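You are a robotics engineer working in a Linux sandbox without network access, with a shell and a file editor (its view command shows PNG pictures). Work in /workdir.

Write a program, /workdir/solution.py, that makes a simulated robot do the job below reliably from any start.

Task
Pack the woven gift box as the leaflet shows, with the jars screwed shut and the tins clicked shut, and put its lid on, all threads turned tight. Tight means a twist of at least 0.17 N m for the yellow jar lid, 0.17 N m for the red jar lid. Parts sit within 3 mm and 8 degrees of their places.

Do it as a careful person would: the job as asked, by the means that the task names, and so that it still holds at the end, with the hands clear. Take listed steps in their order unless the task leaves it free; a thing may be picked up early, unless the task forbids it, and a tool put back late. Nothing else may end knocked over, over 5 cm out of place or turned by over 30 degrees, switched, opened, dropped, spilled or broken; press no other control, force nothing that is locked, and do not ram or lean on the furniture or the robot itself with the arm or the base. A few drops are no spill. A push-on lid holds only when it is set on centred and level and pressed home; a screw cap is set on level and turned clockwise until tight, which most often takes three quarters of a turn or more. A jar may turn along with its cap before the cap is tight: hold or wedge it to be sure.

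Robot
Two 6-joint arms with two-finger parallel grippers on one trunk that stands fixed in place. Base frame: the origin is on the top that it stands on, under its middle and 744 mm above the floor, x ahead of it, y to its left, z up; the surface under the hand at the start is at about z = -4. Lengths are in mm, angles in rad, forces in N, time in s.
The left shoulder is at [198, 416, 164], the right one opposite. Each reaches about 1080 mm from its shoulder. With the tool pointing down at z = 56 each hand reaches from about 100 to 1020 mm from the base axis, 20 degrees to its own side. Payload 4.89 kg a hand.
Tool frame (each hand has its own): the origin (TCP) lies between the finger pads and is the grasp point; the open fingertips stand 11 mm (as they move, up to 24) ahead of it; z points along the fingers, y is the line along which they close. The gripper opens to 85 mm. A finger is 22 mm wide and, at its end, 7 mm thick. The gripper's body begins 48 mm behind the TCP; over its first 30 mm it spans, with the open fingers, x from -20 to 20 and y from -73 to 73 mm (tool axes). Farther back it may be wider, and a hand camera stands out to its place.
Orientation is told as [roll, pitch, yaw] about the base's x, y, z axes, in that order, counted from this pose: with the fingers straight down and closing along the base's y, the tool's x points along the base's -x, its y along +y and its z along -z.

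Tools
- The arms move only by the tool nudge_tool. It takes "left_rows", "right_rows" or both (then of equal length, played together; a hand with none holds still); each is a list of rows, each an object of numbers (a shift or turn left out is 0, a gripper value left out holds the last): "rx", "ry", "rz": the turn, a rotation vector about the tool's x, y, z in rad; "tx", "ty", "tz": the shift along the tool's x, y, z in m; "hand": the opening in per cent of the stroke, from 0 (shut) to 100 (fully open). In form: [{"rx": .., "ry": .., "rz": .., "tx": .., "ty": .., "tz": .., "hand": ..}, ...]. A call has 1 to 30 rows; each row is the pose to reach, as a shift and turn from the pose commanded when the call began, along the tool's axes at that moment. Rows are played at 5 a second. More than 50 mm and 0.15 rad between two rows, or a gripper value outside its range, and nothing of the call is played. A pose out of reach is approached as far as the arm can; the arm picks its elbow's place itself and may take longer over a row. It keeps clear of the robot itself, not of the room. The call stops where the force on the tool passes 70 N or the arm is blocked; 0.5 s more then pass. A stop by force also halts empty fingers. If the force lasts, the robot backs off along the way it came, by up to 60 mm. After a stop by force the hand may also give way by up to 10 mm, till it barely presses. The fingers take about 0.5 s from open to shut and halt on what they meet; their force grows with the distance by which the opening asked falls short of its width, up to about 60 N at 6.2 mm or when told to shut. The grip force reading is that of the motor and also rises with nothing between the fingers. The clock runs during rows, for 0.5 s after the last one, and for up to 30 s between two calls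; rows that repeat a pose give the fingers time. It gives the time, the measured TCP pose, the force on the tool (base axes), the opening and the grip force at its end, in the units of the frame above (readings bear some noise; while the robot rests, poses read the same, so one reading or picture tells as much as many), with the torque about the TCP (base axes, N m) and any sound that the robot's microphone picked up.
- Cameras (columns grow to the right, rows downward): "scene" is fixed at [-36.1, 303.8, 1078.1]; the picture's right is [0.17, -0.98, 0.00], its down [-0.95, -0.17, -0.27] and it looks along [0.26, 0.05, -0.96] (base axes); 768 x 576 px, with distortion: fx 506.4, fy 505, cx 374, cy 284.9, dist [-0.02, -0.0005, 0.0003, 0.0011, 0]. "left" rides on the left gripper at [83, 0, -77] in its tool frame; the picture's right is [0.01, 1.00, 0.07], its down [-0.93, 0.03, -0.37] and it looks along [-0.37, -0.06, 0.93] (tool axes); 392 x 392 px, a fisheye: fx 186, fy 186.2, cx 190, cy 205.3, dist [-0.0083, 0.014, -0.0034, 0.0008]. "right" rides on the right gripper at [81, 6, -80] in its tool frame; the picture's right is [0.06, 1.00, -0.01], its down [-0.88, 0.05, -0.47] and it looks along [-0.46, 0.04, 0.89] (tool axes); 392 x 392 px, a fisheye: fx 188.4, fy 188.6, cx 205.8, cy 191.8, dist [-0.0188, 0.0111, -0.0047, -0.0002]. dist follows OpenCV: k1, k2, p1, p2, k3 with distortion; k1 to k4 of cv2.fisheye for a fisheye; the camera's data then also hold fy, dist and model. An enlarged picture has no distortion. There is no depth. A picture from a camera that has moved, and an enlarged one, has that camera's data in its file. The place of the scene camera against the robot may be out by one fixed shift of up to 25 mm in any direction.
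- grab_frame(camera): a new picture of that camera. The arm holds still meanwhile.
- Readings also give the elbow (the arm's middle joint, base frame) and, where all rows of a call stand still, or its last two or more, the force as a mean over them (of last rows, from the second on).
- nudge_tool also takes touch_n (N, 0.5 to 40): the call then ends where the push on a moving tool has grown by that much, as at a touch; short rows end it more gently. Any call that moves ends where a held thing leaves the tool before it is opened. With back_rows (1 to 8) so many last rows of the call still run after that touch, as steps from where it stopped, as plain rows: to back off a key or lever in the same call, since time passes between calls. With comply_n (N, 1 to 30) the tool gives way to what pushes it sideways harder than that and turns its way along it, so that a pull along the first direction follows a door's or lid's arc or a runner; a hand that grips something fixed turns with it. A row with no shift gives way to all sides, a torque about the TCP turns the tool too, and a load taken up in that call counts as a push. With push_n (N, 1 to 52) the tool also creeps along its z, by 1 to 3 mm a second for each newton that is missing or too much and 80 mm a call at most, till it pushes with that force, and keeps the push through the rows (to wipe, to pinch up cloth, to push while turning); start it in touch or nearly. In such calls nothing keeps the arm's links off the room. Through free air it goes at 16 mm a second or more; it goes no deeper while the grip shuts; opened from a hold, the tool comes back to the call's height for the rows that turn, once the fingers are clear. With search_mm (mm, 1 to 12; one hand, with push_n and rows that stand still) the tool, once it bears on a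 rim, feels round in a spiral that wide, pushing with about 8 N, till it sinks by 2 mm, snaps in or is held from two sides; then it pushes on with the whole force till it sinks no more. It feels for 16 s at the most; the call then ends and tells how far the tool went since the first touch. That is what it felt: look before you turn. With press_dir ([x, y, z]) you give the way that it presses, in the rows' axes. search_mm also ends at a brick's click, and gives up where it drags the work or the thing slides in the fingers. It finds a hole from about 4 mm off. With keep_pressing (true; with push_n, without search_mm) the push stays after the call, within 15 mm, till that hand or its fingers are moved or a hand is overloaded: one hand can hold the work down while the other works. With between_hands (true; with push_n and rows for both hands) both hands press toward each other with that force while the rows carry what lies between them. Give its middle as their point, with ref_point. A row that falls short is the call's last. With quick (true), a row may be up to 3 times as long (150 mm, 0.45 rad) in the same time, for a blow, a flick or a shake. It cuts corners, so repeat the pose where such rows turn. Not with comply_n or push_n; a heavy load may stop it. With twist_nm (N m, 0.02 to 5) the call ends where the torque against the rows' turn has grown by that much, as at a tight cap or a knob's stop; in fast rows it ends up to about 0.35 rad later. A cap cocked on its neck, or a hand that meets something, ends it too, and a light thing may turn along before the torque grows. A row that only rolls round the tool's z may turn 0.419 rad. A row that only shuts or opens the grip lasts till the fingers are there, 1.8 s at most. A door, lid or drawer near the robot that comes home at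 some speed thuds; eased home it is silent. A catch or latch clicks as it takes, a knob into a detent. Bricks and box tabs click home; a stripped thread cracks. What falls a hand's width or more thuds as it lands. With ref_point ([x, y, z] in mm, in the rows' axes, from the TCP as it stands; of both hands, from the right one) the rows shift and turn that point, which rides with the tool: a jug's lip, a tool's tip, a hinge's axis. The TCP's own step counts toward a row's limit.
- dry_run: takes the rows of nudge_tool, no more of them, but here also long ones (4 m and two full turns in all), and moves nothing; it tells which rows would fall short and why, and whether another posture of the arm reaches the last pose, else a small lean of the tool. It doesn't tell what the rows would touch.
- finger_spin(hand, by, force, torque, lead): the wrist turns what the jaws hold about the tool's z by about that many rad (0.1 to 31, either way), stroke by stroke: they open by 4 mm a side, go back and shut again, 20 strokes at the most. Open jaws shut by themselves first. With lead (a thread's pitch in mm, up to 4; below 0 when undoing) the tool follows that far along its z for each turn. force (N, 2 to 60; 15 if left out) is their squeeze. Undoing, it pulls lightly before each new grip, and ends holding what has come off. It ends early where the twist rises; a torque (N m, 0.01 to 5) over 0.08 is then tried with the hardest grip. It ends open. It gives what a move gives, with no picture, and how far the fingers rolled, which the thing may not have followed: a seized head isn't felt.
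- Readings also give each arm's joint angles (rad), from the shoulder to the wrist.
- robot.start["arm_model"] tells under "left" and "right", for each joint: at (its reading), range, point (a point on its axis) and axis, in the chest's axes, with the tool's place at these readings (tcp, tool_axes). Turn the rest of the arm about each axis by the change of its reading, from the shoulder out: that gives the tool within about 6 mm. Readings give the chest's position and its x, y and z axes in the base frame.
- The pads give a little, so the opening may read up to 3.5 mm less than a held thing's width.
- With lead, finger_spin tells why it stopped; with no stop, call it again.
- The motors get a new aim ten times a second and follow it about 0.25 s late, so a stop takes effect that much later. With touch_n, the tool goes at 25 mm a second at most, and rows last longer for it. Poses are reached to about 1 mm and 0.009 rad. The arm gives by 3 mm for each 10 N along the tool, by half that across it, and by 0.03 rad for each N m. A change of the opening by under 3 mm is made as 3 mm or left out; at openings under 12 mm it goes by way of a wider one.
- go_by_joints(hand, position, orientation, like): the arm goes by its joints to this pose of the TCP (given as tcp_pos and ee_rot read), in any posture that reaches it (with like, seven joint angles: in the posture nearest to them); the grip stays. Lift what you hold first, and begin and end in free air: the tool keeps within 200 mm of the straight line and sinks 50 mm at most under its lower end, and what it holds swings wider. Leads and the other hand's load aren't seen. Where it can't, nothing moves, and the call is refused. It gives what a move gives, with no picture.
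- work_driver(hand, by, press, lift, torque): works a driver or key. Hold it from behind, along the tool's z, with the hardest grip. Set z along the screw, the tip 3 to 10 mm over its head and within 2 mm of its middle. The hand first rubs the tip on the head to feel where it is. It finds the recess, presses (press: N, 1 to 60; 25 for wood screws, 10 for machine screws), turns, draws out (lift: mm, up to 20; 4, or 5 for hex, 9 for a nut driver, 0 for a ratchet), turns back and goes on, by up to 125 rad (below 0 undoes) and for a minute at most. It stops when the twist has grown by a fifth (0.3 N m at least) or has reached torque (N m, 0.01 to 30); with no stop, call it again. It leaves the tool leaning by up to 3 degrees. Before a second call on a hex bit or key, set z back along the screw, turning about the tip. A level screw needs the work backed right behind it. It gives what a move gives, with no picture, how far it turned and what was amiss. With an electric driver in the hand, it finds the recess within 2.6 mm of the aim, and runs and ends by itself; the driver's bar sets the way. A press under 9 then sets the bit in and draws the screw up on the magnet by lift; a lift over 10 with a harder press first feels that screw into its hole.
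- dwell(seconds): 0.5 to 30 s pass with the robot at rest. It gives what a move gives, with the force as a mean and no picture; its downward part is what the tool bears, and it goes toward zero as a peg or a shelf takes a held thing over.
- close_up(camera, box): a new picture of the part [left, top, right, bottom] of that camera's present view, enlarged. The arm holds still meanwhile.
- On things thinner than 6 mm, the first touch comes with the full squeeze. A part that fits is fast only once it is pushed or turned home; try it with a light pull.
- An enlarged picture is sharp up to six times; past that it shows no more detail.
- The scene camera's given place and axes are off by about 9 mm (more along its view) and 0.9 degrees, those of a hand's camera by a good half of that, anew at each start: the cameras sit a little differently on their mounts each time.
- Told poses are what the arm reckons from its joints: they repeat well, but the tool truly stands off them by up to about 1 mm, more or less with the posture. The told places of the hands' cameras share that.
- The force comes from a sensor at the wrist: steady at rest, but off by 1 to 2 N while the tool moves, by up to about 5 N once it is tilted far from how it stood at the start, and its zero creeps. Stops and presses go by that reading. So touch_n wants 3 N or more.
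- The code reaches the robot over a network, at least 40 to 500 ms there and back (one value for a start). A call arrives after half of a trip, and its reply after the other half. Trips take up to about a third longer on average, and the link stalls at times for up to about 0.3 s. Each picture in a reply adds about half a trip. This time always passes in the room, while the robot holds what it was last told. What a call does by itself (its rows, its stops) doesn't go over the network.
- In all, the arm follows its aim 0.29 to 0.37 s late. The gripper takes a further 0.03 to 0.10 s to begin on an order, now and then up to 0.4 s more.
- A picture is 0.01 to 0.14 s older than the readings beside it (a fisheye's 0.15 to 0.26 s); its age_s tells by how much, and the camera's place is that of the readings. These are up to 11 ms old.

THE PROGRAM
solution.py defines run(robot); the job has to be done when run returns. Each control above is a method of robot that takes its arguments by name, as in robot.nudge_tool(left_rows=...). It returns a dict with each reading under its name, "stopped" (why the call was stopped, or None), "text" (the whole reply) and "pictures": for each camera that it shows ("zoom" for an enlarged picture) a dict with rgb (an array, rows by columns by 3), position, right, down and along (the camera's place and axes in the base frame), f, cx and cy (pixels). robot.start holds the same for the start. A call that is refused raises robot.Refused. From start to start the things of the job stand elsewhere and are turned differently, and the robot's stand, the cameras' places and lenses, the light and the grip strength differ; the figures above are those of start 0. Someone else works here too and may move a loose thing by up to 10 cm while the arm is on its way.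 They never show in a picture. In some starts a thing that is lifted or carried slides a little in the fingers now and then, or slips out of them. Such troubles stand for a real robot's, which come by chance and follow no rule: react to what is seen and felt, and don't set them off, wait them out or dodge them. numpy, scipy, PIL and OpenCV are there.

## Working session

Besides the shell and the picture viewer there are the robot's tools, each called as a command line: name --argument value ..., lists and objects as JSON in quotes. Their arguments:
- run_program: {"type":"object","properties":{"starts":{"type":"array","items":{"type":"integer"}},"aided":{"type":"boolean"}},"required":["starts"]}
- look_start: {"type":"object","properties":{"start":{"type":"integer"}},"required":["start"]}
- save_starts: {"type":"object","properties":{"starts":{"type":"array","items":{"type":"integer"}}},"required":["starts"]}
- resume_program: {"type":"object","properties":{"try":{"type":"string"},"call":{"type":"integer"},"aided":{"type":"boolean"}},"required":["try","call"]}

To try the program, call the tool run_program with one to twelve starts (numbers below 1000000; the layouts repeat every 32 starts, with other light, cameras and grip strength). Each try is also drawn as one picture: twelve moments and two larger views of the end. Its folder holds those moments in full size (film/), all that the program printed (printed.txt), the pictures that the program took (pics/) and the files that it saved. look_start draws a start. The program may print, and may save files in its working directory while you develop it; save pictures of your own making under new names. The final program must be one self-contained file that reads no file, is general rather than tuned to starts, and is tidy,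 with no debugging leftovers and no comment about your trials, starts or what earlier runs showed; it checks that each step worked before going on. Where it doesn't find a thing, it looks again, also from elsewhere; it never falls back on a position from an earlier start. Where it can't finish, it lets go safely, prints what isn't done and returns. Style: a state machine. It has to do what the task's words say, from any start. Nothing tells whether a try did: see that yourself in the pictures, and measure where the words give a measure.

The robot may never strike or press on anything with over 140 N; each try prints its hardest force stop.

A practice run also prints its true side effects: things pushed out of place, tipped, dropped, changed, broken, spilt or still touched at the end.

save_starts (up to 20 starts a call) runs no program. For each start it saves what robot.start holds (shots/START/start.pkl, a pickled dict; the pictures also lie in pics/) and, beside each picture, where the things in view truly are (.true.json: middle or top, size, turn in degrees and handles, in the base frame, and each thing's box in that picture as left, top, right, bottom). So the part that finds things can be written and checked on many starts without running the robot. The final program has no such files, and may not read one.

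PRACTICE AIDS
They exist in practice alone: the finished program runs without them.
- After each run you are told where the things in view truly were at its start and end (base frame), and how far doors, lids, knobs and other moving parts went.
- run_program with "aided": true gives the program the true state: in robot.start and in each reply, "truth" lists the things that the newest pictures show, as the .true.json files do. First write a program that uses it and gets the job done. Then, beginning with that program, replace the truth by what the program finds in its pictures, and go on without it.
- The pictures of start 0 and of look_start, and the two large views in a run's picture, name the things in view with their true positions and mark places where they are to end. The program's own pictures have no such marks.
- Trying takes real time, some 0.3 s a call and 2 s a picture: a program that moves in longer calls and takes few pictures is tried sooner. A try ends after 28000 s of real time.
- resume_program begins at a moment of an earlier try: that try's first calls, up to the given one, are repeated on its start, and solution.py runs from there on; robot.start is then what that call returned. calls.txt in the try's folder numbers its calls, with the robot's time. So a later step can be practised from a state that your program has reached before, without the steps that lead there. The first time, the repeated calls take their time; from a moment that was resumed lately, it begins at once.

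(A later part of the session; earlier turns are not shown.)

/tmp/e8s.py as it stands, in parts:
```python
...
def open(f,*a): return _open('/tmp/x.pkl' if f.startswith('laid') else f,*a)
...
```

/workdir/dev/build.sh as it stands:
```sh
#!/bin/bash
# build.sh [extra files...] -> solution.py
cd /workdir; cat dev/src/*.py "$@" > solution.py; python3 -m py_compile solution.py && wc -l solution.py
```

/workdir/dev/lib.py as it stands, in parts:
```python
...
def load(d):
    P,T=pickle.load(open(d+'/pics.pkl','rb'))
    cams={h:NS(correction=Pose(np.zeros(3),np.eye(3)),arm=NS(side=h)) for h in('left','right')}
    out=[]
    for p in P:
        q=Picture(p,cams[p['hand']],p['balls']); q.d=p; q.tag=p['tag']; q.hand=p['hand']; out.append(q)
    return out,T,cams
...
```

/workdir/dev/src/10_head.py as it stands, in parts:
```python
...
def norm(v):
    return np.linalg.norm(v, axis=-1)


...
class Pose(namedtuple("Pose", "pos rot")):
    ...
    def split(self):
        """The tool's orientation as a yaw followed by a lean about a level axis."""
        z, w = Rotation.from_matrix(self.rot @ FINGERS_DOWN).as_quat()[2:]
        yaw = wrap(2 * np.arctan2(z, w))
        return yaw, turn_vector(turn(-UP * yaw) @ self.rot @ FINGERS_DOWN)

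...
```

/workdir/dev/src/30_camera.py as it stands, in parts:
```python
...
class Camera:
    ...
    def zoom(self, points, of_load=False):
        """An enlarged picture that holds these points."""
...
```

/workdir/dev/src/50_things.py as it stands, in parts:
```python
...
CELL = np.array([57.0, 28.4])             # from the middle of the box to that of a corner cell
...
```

run_program --starts '[307,308,309,310,313,314,316,318,294,291,288,319]'

```text
start 307: the program ran to its end; ended at 1047 s after 557 calls; force stops 0; side effects: none; picture: runs/035_start307/film.png
truly, at the start (base frame, mm): woven gift box middle [212.0, -38.0, 22.0], turned 84.0 degrees; woven lid middle [432.0, -258.0, 39.0], turned 70.0 degrees; long divider middle [407.0, -24.0, 23.0], turned 119.0 degrees; short divider middle [347.0, -57.0, 23.0], turned 119.0 degrees; short divider middle [377.0, -40.0, 23.0], turned 119.0 degrees; yellow turmeric jar middle [460.0, 220.0, 33.0], turned -136.0 degrees; red ginger jar middle [346.0, 222.0, 33.0], turned 78.0 degrees; green fingerroot tin middle [303.0, 448.0, 33.0], turned -167.0 degrees; blue galangal tin middle [360.0, 133.0, 33.0], turned 74.0 degrees; purple tea carton middle [469.0, -26.0, 34.0], turned -130.0 degrees; yellow jar lid middle [354.0, 359.0, 4.0], turned -53.0 degrees; red jar lid middle [243.0, 336.0, 4.0], turned 151.0 degrees; green tin lid middle [463.0, 324.0, 4.0], turned -84.0 degrees; blue tin lid middle [530.0, 357.0, 4.0], turned 17.0 degrees; leaflet middle [645.0, 33.0, 120.0], turned -94.0 degrees; slotted holder middle [377.0, -40.0, 6.0], turned -61.0 degrees
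truly, at the end (base frame, mm): woven gift box middle [211.0, -38.0, 22.0], turned 84.0 degrees; woven lid middle [211.0, -38.0, 73.0], turned 84.0 degrees; long divider middle [211.0, -38.0, 23.0], turned 84.0 degrees; short divider middle [208.0, -66.0, 23.0], turned 174.0 degrees; short divider middle [214.0, -9.0, 23.0], turned 174.0 degrees; red ginger jar middle [176.0, -92.0, 38.0], turned 24.0 degrees; blue galangal tin middle [235.0, -98.0, 38.0], turned 23.0 degrees; purple tea carton middle [183.0, -35.0, 39.0], turned -96.0 degrees; white tea carton middle [239.0, -40.0, 39.0], turned -96.0 degrees; yellow jar lid middle [189.0, 21.0, 70.0], turned 72.0 degrees; red jar lid middle [176.0, -92.0, 70.0], turned -20.0 degrees; rhizome middle [340.0, 627.0, 8.0], turned 117.0 degrees; rhizome middle [272.0, 591.0, 5.0], turned -97.0 degrees; leaflet middle [589.0, -704.0, 120.0], turned -94.0 degrees; powder box middle [301.0, -511.0, 16.0], turned -115.0 degrees; hopper middle [436.0, -548.0, 19.0], turned -101.0 degrees
The box is packed and its lid is on.

start 308: the program ran to its end; ended at 1134 s after 593 calls; force stops 0; side effects: none; picture: runs/035_start308/film.png
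truly, at the start (base frame, mm): woven gift box middle [246.0, 39.0, 14.0], turned 108.0 degrees; woven lid middle [423.0, -298.0, 31.0], turned 168.0 degrees; long divider middle [446.0, -79.0, 15.0], turned 67.0 degrees; short divider middle [386.0, -54.0, 15.0], turned 67.0 degrees; short divider middle [416.0, -67.0, 15.0], turned 67.0 degrees; yellow turmeric jar middle [154.0, -117.0, 25.0], turned -144.0 degrees; red ginger jar middle [254.0, 222.0, 25.0], turned 50.0 degrees; green fingerroot tin middle [485.0, 348.0, 25.0], turned -72.0 degrees; blue galangal tin middle [450.0, 240.0, 25.0], turned -20.0 degrees; white tea carton middle [360.0, 364.0, 26.0], turned -144.0 degrees; purple tea carton middle [308.0, -107.0, 26.0], turned -96.0 degrees; yellow jar lid middle [590.0, 275.0, -2.0], turned 1.0 degrees; red jar lid middle [442.0, 136.0, -2.0], turned -124.0 degrees; green tin lid middle [147.0, 271.0, -2.0], turned -67.0 degrees; blue tin lid middle [304.0, 412.0, -2.0], turned -68.0 degrees; leaflet middle [633.0, 20.0, 125.0], turned -95.0 degrees
truly, at the end (base frame, mm): woven gift box middle [246.0, 37.0, 14.0], turned 108.0 degrees; woven lid middle [247.0, 38.0, 63.0], turned 108.0 degrees; long divider middle [246.0, 38.0, 15.0], turned 108.0 degrees; short divider middle [254.0, 11.0, 15.0], turned 18.0 degrees; short divider middle [238.0, 64.0, 15.0], turned 18.0 degrees; yellow turmeric jar middle [203.0, 81.0, 30.0], turned -123.0 degrees; red ginger jar middle [237.0, -21.0, 30.0], turned 47.0 degrees; green fingerroot tin middle [257.0, 97.0, 30.0], turned -54.0 degrees; blue galangal tin middle [290.0, -6.0, 30.0], turned -18.0 degrees; white tea carton middle [221.0, 29.0, 31.0], turned 18.0 degrees; purple tea carton middle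 [272.0, 46.0, 31.0], turned 108.0 degrees; yellow jar lid middle [203.0, 81.0, 60.0], turned -84.0 degrees; red jar lid middle [237.0, -21.0, 60.0], turned -139.0 degrees; green tin lid middle [257.0, 97.0, 60.0], turned -139.0 degrees; blue tin lid middle [290.0, -6.0, 60.0], turned 9.0 degrees; brass collar middle [428.0, -442.0, 0.0], turned -149.0 degrees
GRASP: the blue tin is not where it was last seen
FASTEN: the right arm fell short of [204.  82. 109.] (the rows fell short)
The box is packed and its lid is on.

start 309: the program ran to its end; ended at 1227 s after 565 calls; force stops 0; side effects: none; picture: runs/035_start309/film.png
truly, at the start (base frame, mm): woven gift box middle [271.0, 20.0, 18.0], turned -90.0 degrees; woven lid middle [377.0, -248.0, 37.0], turned -97.0 degrees; long divider middle [449.0, 5.0, 19.0], turned 93.0 degrees; short divider middle [376.0, 1.0, 19.0], turned 93.0 degrees; short divider middle [413.0, 3.0, 19.0], turned 93.0 degrees; yellow turmeric jar middle [188.0, 256.0, 30.0], turned -124.0 degrees; red ginger jar middle [273.0, 211.0, 30.0], turned -102.0 degrees; green fingerroot tin middle [112.0, -5.0, 30.0], turned -86.0 degrees; blue galangal tin middle [115.0, 90.0, 30.0], turned -57.0 degrees; white tea carton middle [251.0, -124.0, 32.0], turned -53.0 degrees; purple tea carton middle [377.0, 233.0, 32.0], turned 91.0 degrees; yellow jar lid middle [198.0, 411.0, 0.0], turned -79.0 degrees; red jar lid middle [128.0, -83.0, 0.0], turned -21.0 degrees; green tin lid middle [429.0, 384.0, 0.0], turned 46.0 degrees; blue tin lid middle [277.0, 365.0, 0.0], turned 71.0 degrees; leaflet middle [581.0, 17.0, 126.0], turned -88.0 degrees
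truly, at the end (base frame, mm): woven gift box middle [271.0, 18.0, 18.0], turned -90.0 degrees; woven lid middle [271.0, 18.0, 73.0], turned -90.0 degrees; long divider middle [271.0, 18.0, 19.0], turned 90.0 degrees; short divider middle [271.0, -12.0, 19.0], turned -180.0 degrees; short divider middle [271.0, 48.0, 19.0], turned 180.0 degrees; yellow turmeric jar middle [241.0, 80.0, 35.0], turned -125.0 degrees; red ginger jar middle [239.0, -42.0, 35.0], turned -126.0 degrees; green fingerroot tin middle [301.0, 79.0, 35.0], turned -86.0 degrees; blue galangal tin middle [302.0, -43.0, 35.0], turned -88.0 degrees; white tea carton middle [240.0, 19.0, 37.0], turned -90.0 degrees; purple tea carton middle [301.0, 19.0, 37.0], turned 90.0 degrees; yellow jar lid middle [241.0, 80.0, 70.0], turned 141.0 degrees; red jar lid middle [239.0, -42.0, 70.0], turned -163.0 degrees; green tin lid middle [301.0, 79.0, 69.0], turned 121.0 degrees; blue tin lid middle [302.0, -43.0, 69.0], turned 41.0 degrees; hopper middle [419.0, -500.0, 14.0], turned -75.0 degrees
truly, parts that move: yellow key slides from 0 (shut) to 2 (open) mm: -0 at the start, -0 to -0 on the way, -0 at the end
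The box is packed and its lid is on.

start 310: the program ran to its end; ended at 1321 s after 704 calls; force stops 0; side effects: none; picture: runs/035_start310/film.png
truly, at the start (base frame, mm): woven gift box middle [298.0, 137.0, 14.0], turned -78.0 degrees; woven lid middle [307.0, -124.0, 30.0], turned -150.0 degrees; long divider middle [475.0, 96.0, 15.0], turned 76.0 degrees; short divider middle [415.0, 119.0, 15.0], turned -104.0 degrees; short divider middle [446.0, 111.0, 15.0], turned 76.0 degrees; yellow turmeric jar middle [147.0, 226.0, 24.0], turned 162.0 degrees; red ginger jar middle [208.0, 440.0, 24.0], turned -82.0 degrees; green fingerroot tin middle [148.0, 104.0, 24.0], turned -70.0 degrees; blue galangal tin middle [528.0, 407.0, 24.0], turned 77.0 degrees; white tea carton middle [269.0, 301.0, 26.0], turned 90.0 degrees; purple tea carton middle [458.0, 372.0, 26.0], turned 161.0 degrees; yellow jar lid middle [453.0, 262.0, -2.0], turned 139.0 degrees; red jar lid middle [354.0, 360.0, -2.0], turned -167.0 degrees; green tin lid middle [293.0, 504.0, -2.0], turned 174.0 degrees; blue tin lid middle [227.0, 379.0, -2.0], turned -92.0 degrees; leaflet middle [609.0, 136.0, 116.0], turned -87.0 degrees
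truly, at the end (base frame, mm): woven gift box middle [298.0, 137.0, 14.0], turned -78.0 degrees; woven lid middle [298.0, 136.0, 62.0], turned -78.0 degrees; long divider middle [298.0, 137.0, 15.0], turned 101.0 degrees; short divider middle [293.0, 163.0, 15.0], turned -169.0 degrees; short divider middle [303.0, 111.0, 15.0], turned 12.0 degrees; yellow turmeric jar middle [262.0, 183.0, 29.0], turned 164.0 degrees; red ginger jar middle [282.0, 79.0, 29.0], turned -16.0 degrees; green fingerroot tin middle [313.0, 194.0, 29.0], turned -58.0 degrees; blue galangal tin middle [335.0, 91.0, 29.0], turned 29.0 degrees; white tea carton middle [273.0, 131.0, 30.0], turned 102.0 degrees; purple tea carton middle [325.0, 142.0, 30.0], turned -168.0 degrees; yellow jar lid middle [262.0, 183.0, 59.0], turned -162.0 degrees; red jar lid middle [282.0, 79.0, 59.0], turned -168.0 degrees; blue tin lid middle [335.0, 91.0, 59.0], turned 144.0 degrees; hopper middle [457.0, -422.0, 13.0], turned -87.0 degrees; rhizome middle [242.0, 724.0, 2.0], turned 99.0 degrees
PUT_ASIDE: the left arm fell short of [399. 227.  71.] (the rows fell short)
GRASP: the fingers met something at the green lid
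GRASP: the fingers met something at the green lid
GRASP: the fingers met something at the green lid
GRASP: the fingers met something at the green lid
GRASP: the fingers met something at the green lid
The box is packed and its lid is on.

start 313: the program ran to its end; ended at 1340 s after 666 calls; force stops 0; side effects: none; picture: runs/035_start313/film.png
truly, at the start (base frame, mm): woven gift box middle [215.0, 17.0, 24.0], turned 128.0 degrees; woven lid middle [458.0, -206.0, 41.0], turned -90.0 degrees; long divider middle [483.0, 103.0, 25.0], turned -83.0 degrees; short divider middle [417.0, 94.0, 25.0], turned 97.0 degrees; short divider middle [450.0, 98.0, 25.0], turned 97.0 degrees; yellow turmeric jar middle [319.0, 221.0, 35.0], turned 32.0 degrees; red ginger jar middle [100.0, -119.0, 35.0], turned 92.0 degrees; green fingerroot tin middle [241.0, -141.0, 35.0], turned -74.0 degrees; blue galangal tin middle [349.0, 286.0, 35.0], turned 7.0 degrees; purple tea carton middle [75.0, 229.0, 36.0], turned 70.0 degrees; white tea carton middle [450.0, 249.0, 36.0], turned -152.0 degrees; yellow jar lid middle [308.0, 437.0, 6.0], turned 10.0 degrees; red jar lid middle [145.0, 223.0, 6.0], turned 4.0 degrees; green tin lid middle [504.0, 416.0, 6.0], turned 109.0 degrees; blue tin lid middle [198.0, 344.0, 6.0], turned -35.0 degrees; leaflet middle [636.0, 131.0, 123.0], turned -85.0 degrees
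truly, at the end (base frame, mm): woven gift box middle [214.0, 18.0, 24.0], turned 126.0 degrees; woven lid middle [214.0, 18.0, 74.0], turned -54.0 degrees; long divider middle [214.0, 18.0, 25.0], turned -54.0 degrees; short divider middle [230.0, -5.0, 25.0], turned -144.0 degrees; short divider middle [198.0, 41.0, 25.0], turned -144.0 degrees; yellow turmeric jar middle [158.0, 47.0, 40.0], turned 44.0 degrees; green fingerroot tin middle [203.0, 79.0, 40.0], turned -143.0 degrees; blue galangal tin middle [270.0, -11.0, 40.0], turned -152.0 degrees; purple tea carton middle [192.0, 1.0, 41.0], turned 126.0 degrees; white tea carton middle [236.0, 35.0, 41.0], turned -54.0 degrees; yellow jar lid middle [158.0, 47.0, 71.0], turned -127.0 degrees; red jar lid middle [225.0, -44.0, 71.0], turned -34.0 degrees; blue tin lid middle [270.0, -11.0, 71.0], turned 62.0 degrees; leaflet middle [695.0, -606.0, 123.0], turned -85.0 degrees; powder box middle [328.0, -433.0, 18.0], turned -125.0 degrees; hopper middle [550.0, -448.0, 21.0], turned -104.0 degrees
truly, parts that move: yellow key slides from 0 (shut) to 2 (open) mm: -0 at the start, -0 to -0 on the way, -0 at the end
GRASP: the yellow jar is not where it was last seen
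The box is packed and its lid is on.

start 314: the program ran to its end; ended at 1093 s after 593 calls; force stops 0; side effects: none; picture: runs/035_start314/film.png
truly, at the start (base frame, mm): woven gift box middle [361.0, 114.0, 16.0], turned 84.0 degrees; woven lid middle [409.0, -214.0, 33.0], turned -76.0 degrees; long divider middle [539.0, 68.0, 12.0], turned 90.0 degrees; short divider middle [456.0, 80.0, 17.0], turned 88.0 degrees; short divider middle [489.0, 79.0, 17.0], turned 88.0 degrees; yellow turmeric jar middle [300.0, -288.0, 27.0], turned -40.0 degrees; red ginger jar middle [292.0, -13.0, 27.0], turned -41.0 degrees; green fingerroot tin middle [351.0, 268.0, 27.0], turned -24.0 degrees; blue galangal tin middle [293.0, 269.0, 27.0], turned 99.0 degrees; purple tea carton middle [344.0, 344.0, 28.0], turned -50.0 degrees; white tea carton middle [449.0, 299.0, 28.0], turned 29.0 degrees; yellow jar lid middle [233.0, 172.0, -1.0], turned -3.0 degrees; red jar lid middle [404.0, 417.0, -1.0], turned 161.0 degrees; green tin lid middle [291.0, 374.0, -1.0], turned -139.0 degrees; blue tin lid middle [188.0, 374.0, -1.0], turned 142.0 degrees; pan carrier middle [439.0, 707.0, -2.0], turned -65.0 degrees
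truly, at the end (base frame, mm): woven gift box middle [362.0, 114.0, 16.0], turned 85.0 degrees; woven lid middle [362.0, 114.0, 66.0], turned 84.0 degrees; long divider middle [361.0, 114.0, 17.0], turned 85.0 degrees; short divider middle [359.0, 87.0, 17.0], turned 175.0 degrees; short divider middle [364.0, 142.0, 17.0], turned -5.0 degrees; red ginger jar middle [327.0, 62.0, 32.0], turned -34.0 degrees; green fingerroot tin middle [395.0, 168.0, 32.0], turned 1.0 degrees; blue galangal tin middle [385.0, 56.0, 32.0], turned -177.0 degrees; purple tea carton middle [334.0, 117.0, 33.0], turned -95.0 degrees; white tea carton middle [390.0, 111.0, 33.0], turned -5.0 degrees; yellow jar lid middle [339.0, 172.0, 63.0], turned 56.0 degrees; green tin lid middle [395.0, 168.0, 63.0], turned -84.0 degrees; blue tin lid middle [385.0, 56.0, 63.0], turned 92.0 degrees; hopper middle [479.0, -493.0, 13.0], turned -93.0 degrees; brass collar middle [403.0, -388.0, 2.0], turned -146.0 degrees; cone burr middle [337.0, -405.0, 9.0], turned -74.0 degrees
The box is packed and its lid is on.

start 316: the program ran to its end; ended at 1016 s after 560 calls; force stops 0; side effects: none; picture: runs/035_start316/film.png
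truly, at the start (base frame, mm): woven gift box middle [349.0, 32.0, 23.0], turned -98.0 degrees; woven lid middle [338.0, -267.0, 39.0], turned -96.0 degrees; long divider middle [521.0, 38.0, 24.0], turned 80.0 degrees; short divider middle [459.0, 49.0, 24.0], turned 79.0 degrees; short divider middle [490.0, 43.0, 24.0], turned 80.0 degrees; yellow turmeric jar middle [412.0, 357.0, 33.0], turned -169.0 degrees; red ginger jar middle [204.0, 219.0, 33.0], turned -135.0 degrees; green fingerroot tin middle [179.0, -190.0, 33.0], turned -114.0 degrees; blue galangal tin middle [182.0, 112.0, 33.0], turned -152.0 degrees; purple tea carton middle [525.0, 203.0, 35.0], turned -178.0 degrees; white tea carton middle [242.0, -111.0, 35.0], turned -138.0 degrees; yellow jar lid middle [377.0, 236.0, 7.0], turned 40.0 degrees; red jar lid middle [335.0, 417.0, 7.0], turned 145.0 degrees; green tin lid middle [336.0, 165.0, 7.0], turned -78.0 degrees; blue tin lid middle [265.0, 334.0, 7.0], turned 164.0 degrees; leaflet middle [647.0, -9.0, 128.0], turned -93.0 degrees
truly, at the end (base frame, mm): woven gift box middle [349.0, 35.0, 23.0], turned -98.0 degrees; woven lid middle [349.0, 34.0, 71.0], turned -98.0 degrees; long divider middle [349.0, 35.0, 24.0], turned 82.0 degrees; short divider middle [346.0, 8.0, 24.0], turned -8.0 degrees; short divider middle [353.0, 61.0, 24.0], turned 172.0 degrees; yellow turmeric jar middle [331.0, 92.0, 38.0], turned 179.0 degrees; red ginger jar middle [316.0, -15.0, 38.0], turned -137.0 degrees; green fingerroot tin middle [383.0, 84.0, 38.0], turned -1.0 degrees; blue galangal tin middle [367.0, -20.0, 38.0], turned -161.0 degrees; purple tea carton middle [323.0, 39.0, 39.0], turned 172.0 degrees; white tea carton middle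 [375.0, 31.0, 39.0], turned -98.0 degrees; yellow jar lid middle [331.0, 92.0, 68.0], turned -65.0 degrees; red jar lid middle [316.0, -15.0, 68.0], turned -1.0 degrees; green tin lid middle [383.0, 84.0, 68.0], turned 4.0 degrees; blue tin lid middle [367.0, -20.0, 68.0], turned 125.0 degrees; brass collar middle [449.0, -459.0, 9.0], turned -47.0 degrees
truly, parts that move: yellow key slides from 0 (shut) to 2 (open) mm: -0 at the start, -0 to -0 on the way, -0 at the end
GRASP: the green tin is not where it was last seen
The box is packed and its lid is on.

start 318: the program ran to its end; ended at 1153 s after 612 calls; force stops 0; side effects: none; picture: runs/035_start318/film.png
truly, at the start (base frame, mm): woven gift box middle [313.0, 83.0, 21.0], turned -85.0 degrees; woven lid middle [459.0, -139.0, 39.0], turned -88.0 degrees; long divider middle [502.0, 82.0, 22.0], turned 100.0 degrees; short divider middle [431.0, 69.0, 22.0], turned 100.0 degrees; short divider middle [466.0, 76.0, 22.0], turned 100.0 degrees; yellow turmeric jar middle [254.0, 319.0, 33.0], turned -79.0 degrees; red ginger jar middle [415.0, 260.0, 33.0], turned -99.0 degrees; green fingerroot tin middle [470.0, 365.0, 33.0], turned 100.0 degrees; blue galangal tin middle [263.0, -77.0, 33.0], turned 166.0 degrees; white tea carton middle [417.0, -295.0, 34.0], turned 120.0 degrees; purple tea carton middle [195.0, 20.0, 34.0], turned -89.0 degrees; yellow jar lid middle [147.0, 177.0, 2.0], turned -95.0 degrees; red jar lid middle [256.0, 234.0, 2.0], turned 62.0 degrees; green tin lid middle [238.0, 393.0, 2.0], turned -11.0 degrees; blue tin lid middle [352.0, 356.0, 2.0], turned 120.0 degrees; leaflet middle [636.0, 100.0, 132.0], turned -84.0 degrees
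truly, at the end (base frame, mm): woven gift box middle [312.0, 82.0, 21.0], turned -85.0 degrees; woven lid middle [313.0, 81.0, 75.0], turned -86.0 degrees; long divider middle [312.0, 81.0, 22.0], turned 94.0 degrees; short divider middle [315.0, 51.0, 22.0], turned -175.0 degrees; short divider middle [311.0, 112.0, 22.0], turned -176.0 degrees; yellow turmeric jar middle [277.0, 140.0, 38.0], turned -99.0 degrees; red ginger jar middle [286.0, 18.0, 38.0], turned -99.0 degrees; green fingerroot tin middle [339.0, 145.0, 38.0], turned 45.0 degrees; blue galangal tin middle [347.0, 22.0, 38.0], turned 95.0 degrees; purple tea carton middle [343.0, 83.0, 40.0], turned 5.0 degrees; yellow jar lid middle [277.0, 140.0, 72.0], turned 23.0 degrees; red jar lid middle [286.0, 18.0, 72.0], turned 161.0 degrees; green tin lid middle [339.0, 145.0, 72.0], turned 24.0 degrees; blue tin lid middle [347.0, 22.0, 72.0], turned 50.0 degrees; powder box middle [342.0, -526.0, 13.0], turned -77.0 degrees; hopper middle [555.0, -515.0, 14.0], turned -74.0 degrees
truly, parts that move: yellow key slides from 0 (shut) to 2 (open) mm: -0 at the start, -0 to -0 on the way, -0 at the end
The box is packed and its lid is on.

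start 294: the program ran to its end; ended at 1105 s after 561 calls; force stops 0; side effects: none; picture: runs/035_start294/film.png
truly, at the start (base frame, mm): woven gift box middle [340.0, 31.0, 25.0], turned -88.0 degrees; woven lid middle [269.0, -240.0, 42.0], turned -59.0 degrees; long divider middle [514.0, 39.0, 26.0], turned 86.0 degrees; short divider middle [445.0, 44.0, 26.0], turned 86.0 degrees; short divider middle [479.0, 42.0, 26.0], turned 86.0 degrees; yellow turmeric jar middle [194.0, -40.0, 36.0], turned 171.0 degrees; red ginger jar middle [501.0, 215.0, 36.0], turned -155.0 degrees; green fingerroot tin middle [177.0, 39.0, 36.0], turned 120.0 degrees; blue galangal tin middle [343.0, 167.0, 36.0], turned 171.0 degrees; purple tea carton middle [224.0, 299.0, 37.0], turned -93.0 degrees; white tea carton middle [525.0, -268.0, 37.0], turned 58.0 degrees; yellow jar lid middle [464.0, 171.0, 7.0], turned 107.0 degrees; red jar lid middle [425.0, 359.0, 7.0], turned 140.0 degrees; green tin lid middle [168.0, 162.0, 7.0], turned 114.0 degrees; blue tin lid middle [355.0, 277.0, 7.0], turned -86.0 degrees; leaflet middle [645.0, 49.0, 135.0], turned -95.0 degrees
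truly, at the end (base frame, mm): woven gift box middle [340.0, 32.0, 25.0], turned -89.0 degrees; woven lid middle [339.0, 32.0, 76.0], turned -88.0 degrees; long divider middle [339.0, 32.0, 26.0], turned 91.0 degrees; short divider middle [341.0, 3.0, 26.0], turned 1.0 degrees; short divider middle [339.0, 60.0, 26.0], turned -179.0 degrees; yellow turmeric jar middle [309.0, 88.0, 41.0], turned -162.0 degrees; red ginger jar middle [312.0, -27.0, 41.0], turned -162.0 degrees; green fingerroot tin middle [367.0, 91.0, 41.0], turned 136.0 degrees; blue galangal tin middle [370.0, -25.0, 41.0], turned -98.0 degrees; purple tea carton middle [310.0, 31.0, 43.0], turned -89.0 degrees; white tea carton middle [369.0, 33.0, 43.0], turned 1.0 degrees; yellow jar lid middle [309.0, 88.0, 73.0], turned 10.0 degrees; red jar lid middle [312.0, -27.0, 73.0], turned 15.0 degrees; green tin lid middle [367.0, 91.0, 73.0], turned 56.0 degrees; blue tin lid middle [370.0, -25.0, 73.0], turned 8.0 degrees; brass collar middle [398.0, -387.0, 9.0], turned -48.0 degrees
The box is packed and its lid is on.

start 291: the program ran to its end; ended at 1037 s after 545 calls; force stops 0; side effects: none; picture: runs/035_start291/film.png
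truly, at the start (base frame, mm): woven gift box middle [301.0, 50.0, 23.0], turned -80.0 degrees; woven lid middle [362.0, -205.0, 40.0], turned 95.0 degrees; long divider middle [453.0, 98.0, 24.0], turned 99.0 degrees; short divider middle [389.0, 88.0, 24.0], turned 99.0 degrees; short divider middle [421.0, 93.0, 24.0], turned 99.0 degrees; yellow turmeric jar middle [97.0, -105.0, 34.0], turned 165.0 degrees; red ginger jar middle [276.0, 248.0, 34.0], turned 115.0 degrees; green fingerroot tin middle [157.0, -217.0, 34.0], turned 38.0 degrees; blue galangal tin middle [85.0, 216.0, 34.0], turned 46.0 degrees; white tea carton middle [346.0, 271.0, 35.0], turned -87.0 degrees; purple tea carton middle [346.0, 387.0, 35.0], turned -127.0 degrees; yellow jar lid middle [173.0, 23.0, 6.0], turned 23.0 degrees; red jar lid middle [162.0, -112.0, 6.0], turned -31.0 degrees; green tin lid middle [285.0, 372.0, 6.0], turned 160.0 degrees; blue tin lid middle [165.0, 237.0, 6.0], turned 38.0 degrees; leaflet middle [606.0, 106.0, 141.0], turned -84.0 degrees
truly, at the end (base frame, mm): woven gift box middle [300.0, 50.0, 23.0], turned -81.0 degrees; woven lid middle [300.0, 50.0, 72.0], turned 99.0 degrees; long divider middle [300.0, 51.0, 24.0], turned 99.0 degrees; short divider middle [295.0, 78.0, 24.0], turned 9.0 degrees; short divider middle [304.0, 24.0, 24.0], turned -171.0 degrees; yellow turmeric jar middle [263.0, 101.0, 39.0], turned 171.0 degrees; red ginger jar middle [280.0, -10.0, 39.0], turned 83.0 degrees; green fingerroot tin middle [318.0, 110.0, 39.0], turned 137.0 degrees; blue galangal tin middle [335.0, 2.0, 39.0], turned 11.0 degrees; white tea carton middle [273.0, 46.0, 40.0], turned -81.0 degrees; purple tea carton middle [326.0, 55.0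, 40.0], turned -171.0 degrees; yellow jar lid middle [263.0, 101.0, 69.0], turned -2.0 degrees; red jar lid middle [280.0, -10.0, 69.0], turned -18.0 degrees; green tin lid middle [318.0, 110.0, 69.0], turned 139.0 degrees; blue tin lid middle [335.0, 2.0, 69.0], turned -28.0 degrees; hopper middle [512.0, -518.0, 21.0], turned -70.0 degrees
truly, parts that move: yellow key slides from 0 (shut) to 2 (open) mm: -0 at the start, -0 to -0 on the way, -0 at the end
The box is packed and its lid is on.

start 288: the program ran to its end; ended at 1237 s after 599 calls; force stops 0; side effects: none; picture: runs/035_start288/film.png
truly, at the start (base frame, mm): woven gift box middle [352.0, 468.0, 22.0], turned -94.0 degrees; woven lid middle [409.0, 223.0, 40.0], turned -113.0 degrees; long divider middle [532.0, 500.0, 23.0], turned 97.0 degrees; short divider middle [446.0, 476.0, 18.0], turned 94.0 degrees; short divider middle [497.0, 496.0, 23.0], turned 97.0 degrees; yellow turmeric jar middle [551.0, 818.0, 33.0], turned -80.0 degrees; red ginger jar middle [205.0, 407.0, 33.0], turned -174.0 degrees; green fingerroot tin middle [157.0, 753.0, 33.0], turned 148.0 degrees; blue galangal tin middle [149.0, 588.0, 33.0], turned 19.0 degrees; purple tea carton middle [100.0, 210.0, 35.0], turned 96.0 degrees; white tea carton middle [238.0, 136.0, 35.0], turned 104.0 degrees; yellow jar lid middle [434.0, 870.0, 4.0], turned -114.0 degrees; red jar lid middle [233.0, 615.0, 4.0], turned 148.0 degrees; green tin lid middle [474.0, 683.0, 4.0], turned -93.0 degrees; blue tin lid middle [400.0, 703.0, 4.0], turned 153.0 degrees; brass collar middle [415.0, -22.0, 6.0], turned -124.0 degrees
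truly, at the end (base frame, mm): woven gift box middle [352.0, 471.0, 22.0], turned -95.0 degrees; woven lid middle [352.0, 472.0, 75.0], turned -95.0 degrees; long divider middle [351.0, 471.0, 23.0], turned 85.0 degrees; short divider middle [349.0, 442.0, 23.0], turned 175.0 degrees; short divider middle [354.0, 500.0, 23.0], turned 175.0 degrees; yellow turmeric jar middle [328.0, 532.0, 39.0], turned -89.0 degrees; red ginger jar middle [317.0, 414.0, 39.0], turned -47.0 degrees; green fingerroot tin middle [386.0, 528.0, 39.0], turned 173.0 degrees; blue galangal tin middle [376.0, 410.0, 39.0], turned 149.0 degrees; yellow jar lid middle [328.0, 532.0, 72.0], turned 5.0 degrees; red jar lid middle [317.0, 414.0, 72.0], turned -145.0 degrees; green tin lid middle [386.0, 528.0, 71.0], turned -98.0 degrees; blue tin lid middle [376.0, 410.0, 71.0], turned -137.0 degrees; leaflet middle [669.0, 488.0, 134.0], turned -94.0 degrees; leaflet middle [604.0, -293.0, 134.0], turned -94.0 degrees; slotted holder middle [497.0, 496.0, 6.0], turned -83.0 degrees
GRASP: the fingers met something at the blue tin
GRASP: the left arm fell short of [106. 652. 150.] (the rows fell short)
GRASP: the yellow lid is not where it was last seen
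The box is packed and its lid is on.

start 319: the program ran to its end; ended at 1182 s after 589 calls; force stops 0; side effects: none; picture: runs/035_start319/film.png
truly, at the start (base frame, mm): woven gift box middle [261.0, 28.0, 20.0], turned -87.0 degrees; woven lid middle [337.0, -155.0, 36.0], turned 7.0 degrees; long divider middle [419.0, 154.0, 21.0], turned 108.0 degrees; short divider middle [333.0, 120.0, 16.0], turned 111.0 degrees; short divider middle [388.0, 144.0, 21.0], turned 108.0 degrees; yellow turmeric jar middle [295.0, 381.0, 30.0], turned 48.0 degrees; red ginger jar middle [451.0, 337.0, 30.0], turned 123.0 degrees; green fingerroot tin middle [201.0, -134.0, 30.0], turned -45.0 degrees; blue galangal tin middle [285.0, 263.0, 30.0], turned 3.0 degrees; white tea carton middle [268.0, 183.0, 32.0], turned 53.0 degrees; purple tea carton middle [132.0, 77.0, 32.0], turned -23.0 degrees; yellow jar lid middle [101.0, 303.0, 3.0], turned -119.0 degrees; red jar lid middle [179.0, 226.0, 3.0], turned 78.0 degrees; green tin lid middle [305.0, 438.0, 3.0], turned -59.0 degrees; blue tin lid middle [211.0, 398.0, 3.0], turned -3.0 degrees; leaflet middle [567.0, 73.0, 132.0], turned -86.0 degrees
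truly, at the end (base frame, mm): woven gift box middle [263.0, 30.0, 20.0], turned -87.0 degrees; woven lid middle [265.0, 30.0, 69.0], turned 93.0 degrees; long divider middle [263.0, 30.0, 21.0], turned 93.0 degrees; short divider middle [265.0, 3.0, 21.0], turned -177.0 degrees; short divider middle [262.0, 57.0, 21.0], turned -177.0 degrees; yellow turmeric jar middle [234.0, 82.0, 35.0], turned 17.0 degrees; red ginger jar middle [240.0, -26.0, 35.0], turned 107.0 degrees; green fingerroot tin middle [290.0, 87.0, 35.0], turned -58.0 degrees; blue galangal tin middle [294.0, -24.0, 35.0], turned -8.0 degrees; white tea carton middle [236.0, 29.0, 37.0], turned 3.0 degrees; purple tea carton middle [291.0, 32.0, 37.0], turned 3.0 degrees; yellow jar lid middle [234.0, 82.0, 66.0], turned 56.0 degrees; red jar lid middle [240.0, -26.0, 66.0], turned 84.0 degrees; green tin lid middle [290.0, 87.0, 66.0], turned 4.0 degrees; blue tin lid middle [294.0, -24.0, 66.0], turned 120.0 degrees; yellow key middle [92.0, 925.0, 29.0], slid to -0.0 (shut 0.0, open 2.0)
truly, parts that move: yellow key slides from 0 (shut) to 2 (open) mm: -0 at the start, -0 to -0 on the way, -0 at the end
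GRASP: the left arm fell short of [289. 477. 140.] (the rows fell short)
The box is packed and its lid is on.
```

```bash
cd /workdir; ls runs/035_start310 | head; ls runs/035_start310/film; grep -n "^CELL\|^FLOOR\|RIM\b.*=\|LEDGE.*=" dev/src/50_things.py | head; cat > dev/end035.py <<'E'
import numpy as np
# box(x,y,z,yaw), lid, long, short1, short2, yellow, red, green, blue (x,y,lid z), cartons
D={
307:dict(box=(211,-38,22,84),lid=(211,-38,73,84),long=(211,-38,23,84),s=[(208,-66,23,174),(214,-9,23,174)],y=(189,21,70),r=(176,-92,70),b=(235,-98,None),purple=(183,-35,39,-96),white=(239,-40,39,-96)),
308:dict(box=(246,37,14,108),lid=(247,38,63,108),long=(246,38,15,108),s=[(254,11,15,18),(238,64,15,18)],y=(203,81,60),r=(237,-21,60),g=(257,97,60),b=(290,-6,60),white=(221,29,31,18),purple=(272,46,31,108)),
309:dict(box=(271,18,18,-90),lid=(271,18,73,-90),long=(271,18,19,90),s=[(271,-12,19,180),(271,48,19,180)],y=(241,80,70),r=(239,-42,70),g=(301,79,69),b=(302,-43,69),white=(240,19,37,-90),purple=(301,19,37,90)),
310:dict(box=(298,137,14,-78),lid=(298,136,62,-78),long=(298,137,15,101),s=[(293,163,15,-169),(303,111,15,12)],y=(262,183,59),r=(282,79,59),g=(313,194,None),b=(335,91,59),white=(273,131,30,102),purple=(325,142,30,-168)),
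313:dict(box=(214,18,24,126),lid=(214,18,74,-54),long=(214,18,25,-54),s=[(230,-5,25,-144),(198,41,25,-144)],y=(158,47,71),r=(225,-44,71),g=(203,79,None),b=(270,-11,71),purple=(192,1,41,126),white=(236,35,41,-54)),
314:dict(box=(362,114,16,85),lid=(362,114,66,84),long=(361,114,17,85),s=[(359,87,17,175),(364,142,17,-5)],y=(339,172,63),r=(327,62,None),g=(395,168,63),b=(385,56,63),purple=(334,117,33,-95),white=(390,111,33,-5)),
316:dict(box=(349,35,23,-98),lid=(349,34,71,-98),long=(349,35,24,82),s=[(346,8,24,-8),(353,61,24,172)],y=(331,92,68),r=(316,-15,68),g=(383,84,68),b=(367,-20,68),purple=(323,39,39,172),white=(375,31,39,-98)),
318:dict(box=(312,82,21,-85),lid=(313,81,75,-86),long=(312,81,22,94),s=[(315,51,22,-175),(311,112,22,-176)],y=(277,140,72),r=(286,18,72),g=(339,145,72),b=(347,22,72),purple=(343,83,40,5)),
294:dict(box=(340,32,25,-89),lid=(339,32,76,-88),long=(339,32,26,91),s=[(341,3,26,1),(339,60,26,-179)],y=(309,88,73),r=(312,-27,73),g=(367,91,73),b=(370,-25,73),purple=(310,31,43,-89),white=(369,33,43,1)),
291:dict(box=(300,50,23,-81),lid=(300,50,72,99),long=(300,51,24,99),s=[(295,78,24,9),(304,24,24,-171)],y=(263,101,69),r=(280,-10,69),g=(318,110,69),b=(335,2,69),white=(273,46,40,-81),purple=(326,55,40,-171)),
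288:dict(box=(352,471,22,-95),lid=(352,472,75,-95),long=(351,471,23,85),s=[(349,442,23,175),(354,500,23,175)],y=(328,532,72),r=(317,414,72),g=(386,528,71),b=(376,410,71)),
319:dict(box=(263,30,20,-87),lid=(265,30,69,93),long=(263,30,21,93),s=[(265,3,21,-177),(262,57,21,-177)],y=(234,82,66),r=(240,-26,66),g=(290,87,66),b=(294,-24,66),white=(236,29,37,3),purple=(291,32,37,3))}
import sys; sys.path.insert(0,'/workdir'); import solution as S
for st,d in D.items():
    b=d['box']; a=np.radians(b[3]); R=np.array([[np.cos(a),-np.sin(a)],[np.sin(a),np.cos(a)]])
    loc=lambda p:(np.array(p[:2],float)-b[:2])@R
    parts={k:v for k,v in d.items() if k not in('box','s')}; parts['s1'],parts['s2']=d['s']
    nom={}
    for k,v in parts.items():
        l=loc(v)
        if k in('lid','long'): nom[k]=np.zeros(2)
        elif k[0]=='s': nom[k]=np.array([np.sign(l[0])*S.CELL[0]/2,0])
        else: nom[k]=S.CELL[:2]*np.where(abs(l)>12,np.sign(l),0)
    sc=sum(nom[k]@loc(v) for k,v in parts.items())/sum(n@n for n in nom.values())
    err={k:np.linalg.norm(loc(v)-sc*nom[k]) for k,v in parts.items()}
    yaw=max(abs((v[3]-b[3]+45)%90-45) for v in parts.values() if len(v)>3)
    print(st,'scale %.3f'%sc,'worst %.1f'%max(err.values()),max(err,key=err.get),'yaw',yaw,'lid h/s %.1f'%((d['lid'][2]-b[2])/sc),'caps h/s',[None if k not in d or d[k][2] is None else round((d[k][2]-b[2])/sc,1) for k in 'yrgb'])
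E
python3 dev/end035.py
```

```text
calls.txt
film
film.png
pics
printed.txt
solution.py
00_0s.png
01_45s.png
02_91s.png
03_151s.png
04_219s.png
05_306s.png
06_432s.png
07_599s.png
08_827s.png
09_967s.png
10_1133s.png
11_1321s.png
72:FLOOR, RIM, LEDGE = 4.0, 50.0, 34.5       # heights on the box; its lid rests on the ledge
73:CELL = np.array([57.0, 28.4])             # from the middle of the box to that of a corner cell
307 scale 1.003 worst 1.7 b yaw 0 lid h/s 50.8 caps h/s [np.float64(47.9), np.float64(47.9), None, None]
308 scale 0.954 worst 2.1 r yaw 0 lid h/s 51.4 caps h/s [np.float64(48.2), np.float64(48.2), np.float64(48.2), np.float64(48.2)]
309 scale 1.071 worst 1.9 r yaw 0 lid h/s 51.3 caps h/s [np.float64(48.5), np.float64(48.5), np.float64(47.6), np.float64(47.6)]
310 scale 0.929 worst 1.4 r yaw 1 lid h/s 51.7 caps h/s [np.float64(48.4), np.float64(48.4), None, np.float64(48.4)]
313 scale 0.985 worst 1.1 g yaw 0 lid h/s 50.8 caps h/s [np.float64(47.7), np.float64(47.7), None, np.float64(47.7)]
314 scale 0.983 worst 2.7 r yaw 1 lid h/s 50.8 caps h/s [np.float64(47.8), None, np.float64(47.8), np.float64(47.8)]
316 scale 0.931 worst 1.5 b yaw 0 lid h/s 51.5 caps h/s [np.float64(48.3), np.float64(48.3), np.float64(48.3), np.float64(48.3)]
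318 scale 1.079 worst 2.1 g yaw 1 lid h/s 50.1 caps h/s [np.float64(47.3), np.float64(47.3), np.float64(47.3), np.float64(47.3)]
294 scale 1.016 worst 1.8 y yaw 1 lid h/s 50.2 caps h/s [np.float64(47.2), np.float64(47.2), np.float64(47.2), np.float64(47.2)]
291 scale 0.971 worst 2.5 b yaw 0 lid h/s 50.5 caps h/s [np.float64(47.4), np.float64(47.4), np.float64(47.4), np.float64(47.4)]
288 scale 1.036 worst 1.0 lid yaw 0 lid h/s 51.1 caps h/s [np.float64(48.2), np.float64(48.2), np.float64(47.3), np.float64(47.3)]
319 scale 0.963 worst 2.7 g yaw 0 lid h/s 50.9 caps h/s [np.float64(47.8), np.float64(47.8), np.float64(47.8), np.float64(47.8)]
```

View /workdir/runs/035_start310/film.png

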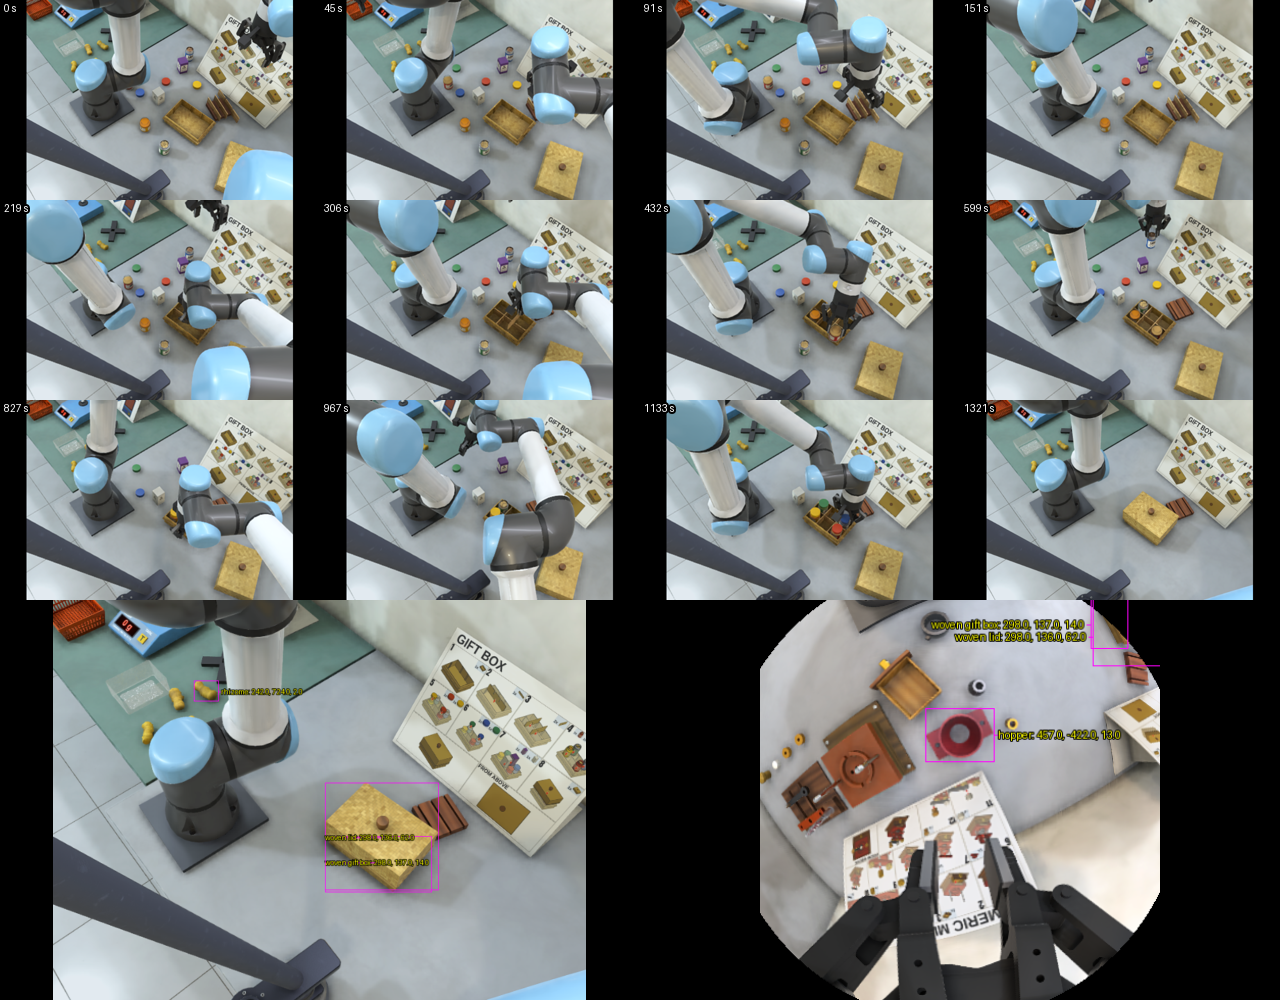

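```bash
cd /workdir && head -3 runs/035_start310/calls.txt | cut -c1-400; awk '{print}' runs/035_start310/calls.txt | sed -n '440,540p' | cut -c1-170 | grep -v "close_up\|grab_frame" | head -70; grep -m12 -h " m[0-9]* " runs/032_start257/log.txt | cut -c1-200
```

```text
1 0.1 s grab_frame
2 0.1 s grab_frame
3 3.5 s nudge_tool
440 839.1 s nudge_tool
441 841.4 s nudge_tool
442 843.7 s nudge_tool
443 845.9 s nudge_tool
444 847.8 s nudge_tool
445 853.4 s nudge_tool
446 855.4 s nudge_tool
447 857.8 s nudge_tool
450 860.1 s nudge_tool
453 863.2 s nudge_tool
454 870.0 s nudge_tool
455 871.5 s nudge_tool
457 873.9 s nudge_tool
459 875.4 s nudge_tool
460 876.7 s nudge_tool
461 878.6 s nudge_tool
462 881.1 s nudge_tool
463 884.2 s nudge_tool
465 886.6 s nudge_tool
467 888.2 s nudge_tool
468 889.7 s nudge_tool
469 891.5 s nudge_tool
470 894.1 s nudge_tool
471 900.1 s nudge_tool
472 906.1 s nudge_tool
474 909.9 s nudge_tool
476 911.5 s nudge_tool
477 912.8 s nudge_tool
478 914.8 s nudge_tool
479 917.5 s nudge_tool
480 924.2 s nudge_tool
482 926.6 s nudge_tool
484 928.2 s nudge_tool
485 929.4 s nudge_tool
486 931.3 s nudge_tool
487 934.0 s nudge_tool
488 938.9 s nudge_tool
490 941.5 s nudge_tool
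492 943.1 s nudge_tool
493 944.6 s nudge_tool
494 946.4 s nudge_tool
495 949.2 s nudge_tool
496 954.2 s nudge_tool
497 959.5 s nudge_tool
499 961.9 s nudge_tool
500 964.2 s nudge_tool
502 966.8 s nudge_tool
503 969.3 s nudge_tool
504 970.7 s nudge_tool
505 972.6 s nudge_tool
506 974.1 s nudge_tool
507 976.5 s nudge_tool
508 981.5 s nudge_tool
509 984.8 s nudge_tool
510 986.2 s nudge_tool
511 988.3 s nudge_tool
512 990.1 s nudge_tool
513 996.5 s nudge_tool
515 998.9 s nudge_tool
517 1000.5 s nudge_tool
518 1002.4 s nudge_tool
519 1004.4 s nudge_tool
521 1007.0 s nudge_tool
523 1011.5 s nudge_tool
524 1013.9 s nudge_tool
526 1016.2 s nudge_tool
528 1018.7 s nudge_tool
530 1019.9 s nudge_tool
531 1025.1 s nudge_tool
532 1027.2 s nudge_tool
   m0 long divider [481.2  77.5  -1.5] d [-0.8 -0.6  0.0] sup 0.85 0.86  
   m1 long divider [481.3  77.5  -1.6] d [ 0.1  0.0 -0.1] sup 0.92 0.89  
   m2 box [288.4  91.4  -3.5] d [ 0.1 -0.2  0.0] sup 0.97 0.95  
   m3 box [288.5  92.3  -3.7] d [ 0.1  0.9 -0.2] sup 0.99 0.99  
   m4 long divider [287.9  90.6   1.1] d [ 0.2 -2.8  0.0] sup 0.93 0.92  
   m5 first short divider [449.1  80.9   1.0] d [-0.6 -0.1  0.0] sup 0.98 0.98  
   m6 first short divider [449.3  80.9   1.3] d [ 0.2 -0.0  0.3] sup 0.99 0.98  
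   m7 box [288.5  92.9  -3.4] d [0.1 0.7 0.3] sup 0.98 0.97  
   m8 box [288.2  93.3  -3.4] d [-0.4  0.3  0.1] sup 0.99 0.97  
   m9 first short divider [288.7 120.5   1.5] d [ 0.5 -0.1  0.7] sup 0.99 0.98  
   m10 second short divider [417.0  84.2   1.4] d [-0.7  0.3  0.0] sup 0.97 0.97  
   m11 second short divider [417.1  84.2   1.4] d [0.0 0.1 0.0] sup 0.88 0.79  
```

```bash
cd /workdir && sed -n '405,512p' runs/035_start310/calls.txt | awk '{printf "%s:%s%s ", $1, substr($4,1,1), (NR%18==0?"\n":"")}'; echo; ls runs/035_start310/pics | wc -l; python3 - <<'E'
import json,glob,numpy as np
for f in sorted(glob.glob('runs/035_start310/pics/*.json')):
    j=json.load(open(f)); p=np.array(j['position']); a=np.array(j['along']); hit=p+a*(-p[2]/a[2])
    if np.hypot(*(hit[:2]-[293,504]))<60: print(f.split('/')[-1],p.round(0),hit.round(0)[:2],np.round(j['right'],2))
print(j.keys())
E
```

```text
405:c 406:n 407:n 408:n 409:n 410:c 411:n 412:c 413:n 414:n 415:n 416:c 417:n 418:c 419:n 420:c 421:n 422:c
 423:n 424:c 425:n 426:n 427:n 428:n 429:n 430:n 431:n 432:n 433:n 434:n 435:n 436:c 437:n 438:c 439:n 440:n
 441:n 442:n 443:n 444:n 445:n 446:n 447:n 448:c 449:c 450:n 451:c 452:c 453:n 454:n 455:n 456:c 457:n 458:c
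 459:n 460:n 461:n 462:n 463:n 464:c 465:n 466:c 467:n 468:n 469:n 470:n 471:n 472:n 473:c 474:n 475:c 476:n
 477:n 478:n 479:n 480:n 481:c 482:n 483:c 484:n 485:n 486:n 487:n 488:n 489:c 490:n 491:c 492:n 493:n 494:n
 495:n 496:n 497:n 498:c 499:n 500:n 501:c 502:n 503:n 504:n 505:n 506:n 507:n 508:n 509:n 510:n 511:n 512:n
 
460
244_zoom.json [224. 481. 208.] [270. 554.] [-0.85  0.53 -0.  ]
507_zoom.json [271. 579. 131.] [289. 528.] [ 0.94  0.35 -0.01]
515_zoom.json [224. 542. 131.] [273. 519.] [ 0.41  0.91 -0.  ]
524_zoom.json [368. 526. 130.] [317. 508.] [ 0.35 -0.94 -0.  ]
533_zoom.json [217. 482. 131.] [268. 500.] [-0.35  0.94 -0.01]
541_zoom.json [361. 465. 131.] [313. 488.] [-0.42 -0.91 -0.01]
551_zoom.json [324. 533. 208.] [332. 530.] [0.94 0.35 0.03]
dict_keys(['position', 'right', 'down', 'along', 'f', 'cx', 'cy', 'age_s'])
```

```bash
cd /workdir && cat > solution.py <<'E'
def run(robot):
    print(robot.start["stopped"]); print(robot.start["text"][:1300])
E
python3 - <<'E'
import json,glob,numpy as np
for f in sorted(glob.glob('runs/035_start288/pics/*zoom.json')):
    j=json.load(open(f)); p=np.array(j['position']); a=np.array(j['along']); hit=p+a*((60-p[2])/a[2])
    if np.hypot(*(hit[:2]-[149,588]))<70: print(f.split('/')[-1],p.round(0),hit.round(0)[:2],np.round(j['right'],2))
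z=[f.split('/')[-1][:3] for f in sorted(glob.glob('runs/035_start288/pics/*zoom.json'))]
c=[l.split()[0] for l in open('runs/035_start288/calls.txt') if 'close_up' in l]
print(len(z),len(c),[(a,b) for a,b in zip(z,c) if 230<int(a)<330])
E
```

```text
302_zoom.json [150. 589. 229.] [217. 574.] [ 0.12  0.99 -0.04]
304_zoom.json [ 85. 631. 201.] [132. 599.] [ 0.49  0.87 -0.04]
314_zoom.json [116. 606. 232.] [184. 592.] [ 0.12  0.99 -0.03]
165 165 [('231', '197'), ('233', '199'), ('248', '212'), ('250', '214'), ('257', '220'), ('259', '222'), ('267', '230'), ('268', '231'), ('271', '233'), ('272', '234'), ('275', '237'), ('277', '239'), ('283', '245'), ('285', '247'), ('294', '255'), ('295', '256'), ('297', '258'), ('298', '259'), ('302', '262'), ('304', '264'), ('314', '274'), ('316', '276')]
```

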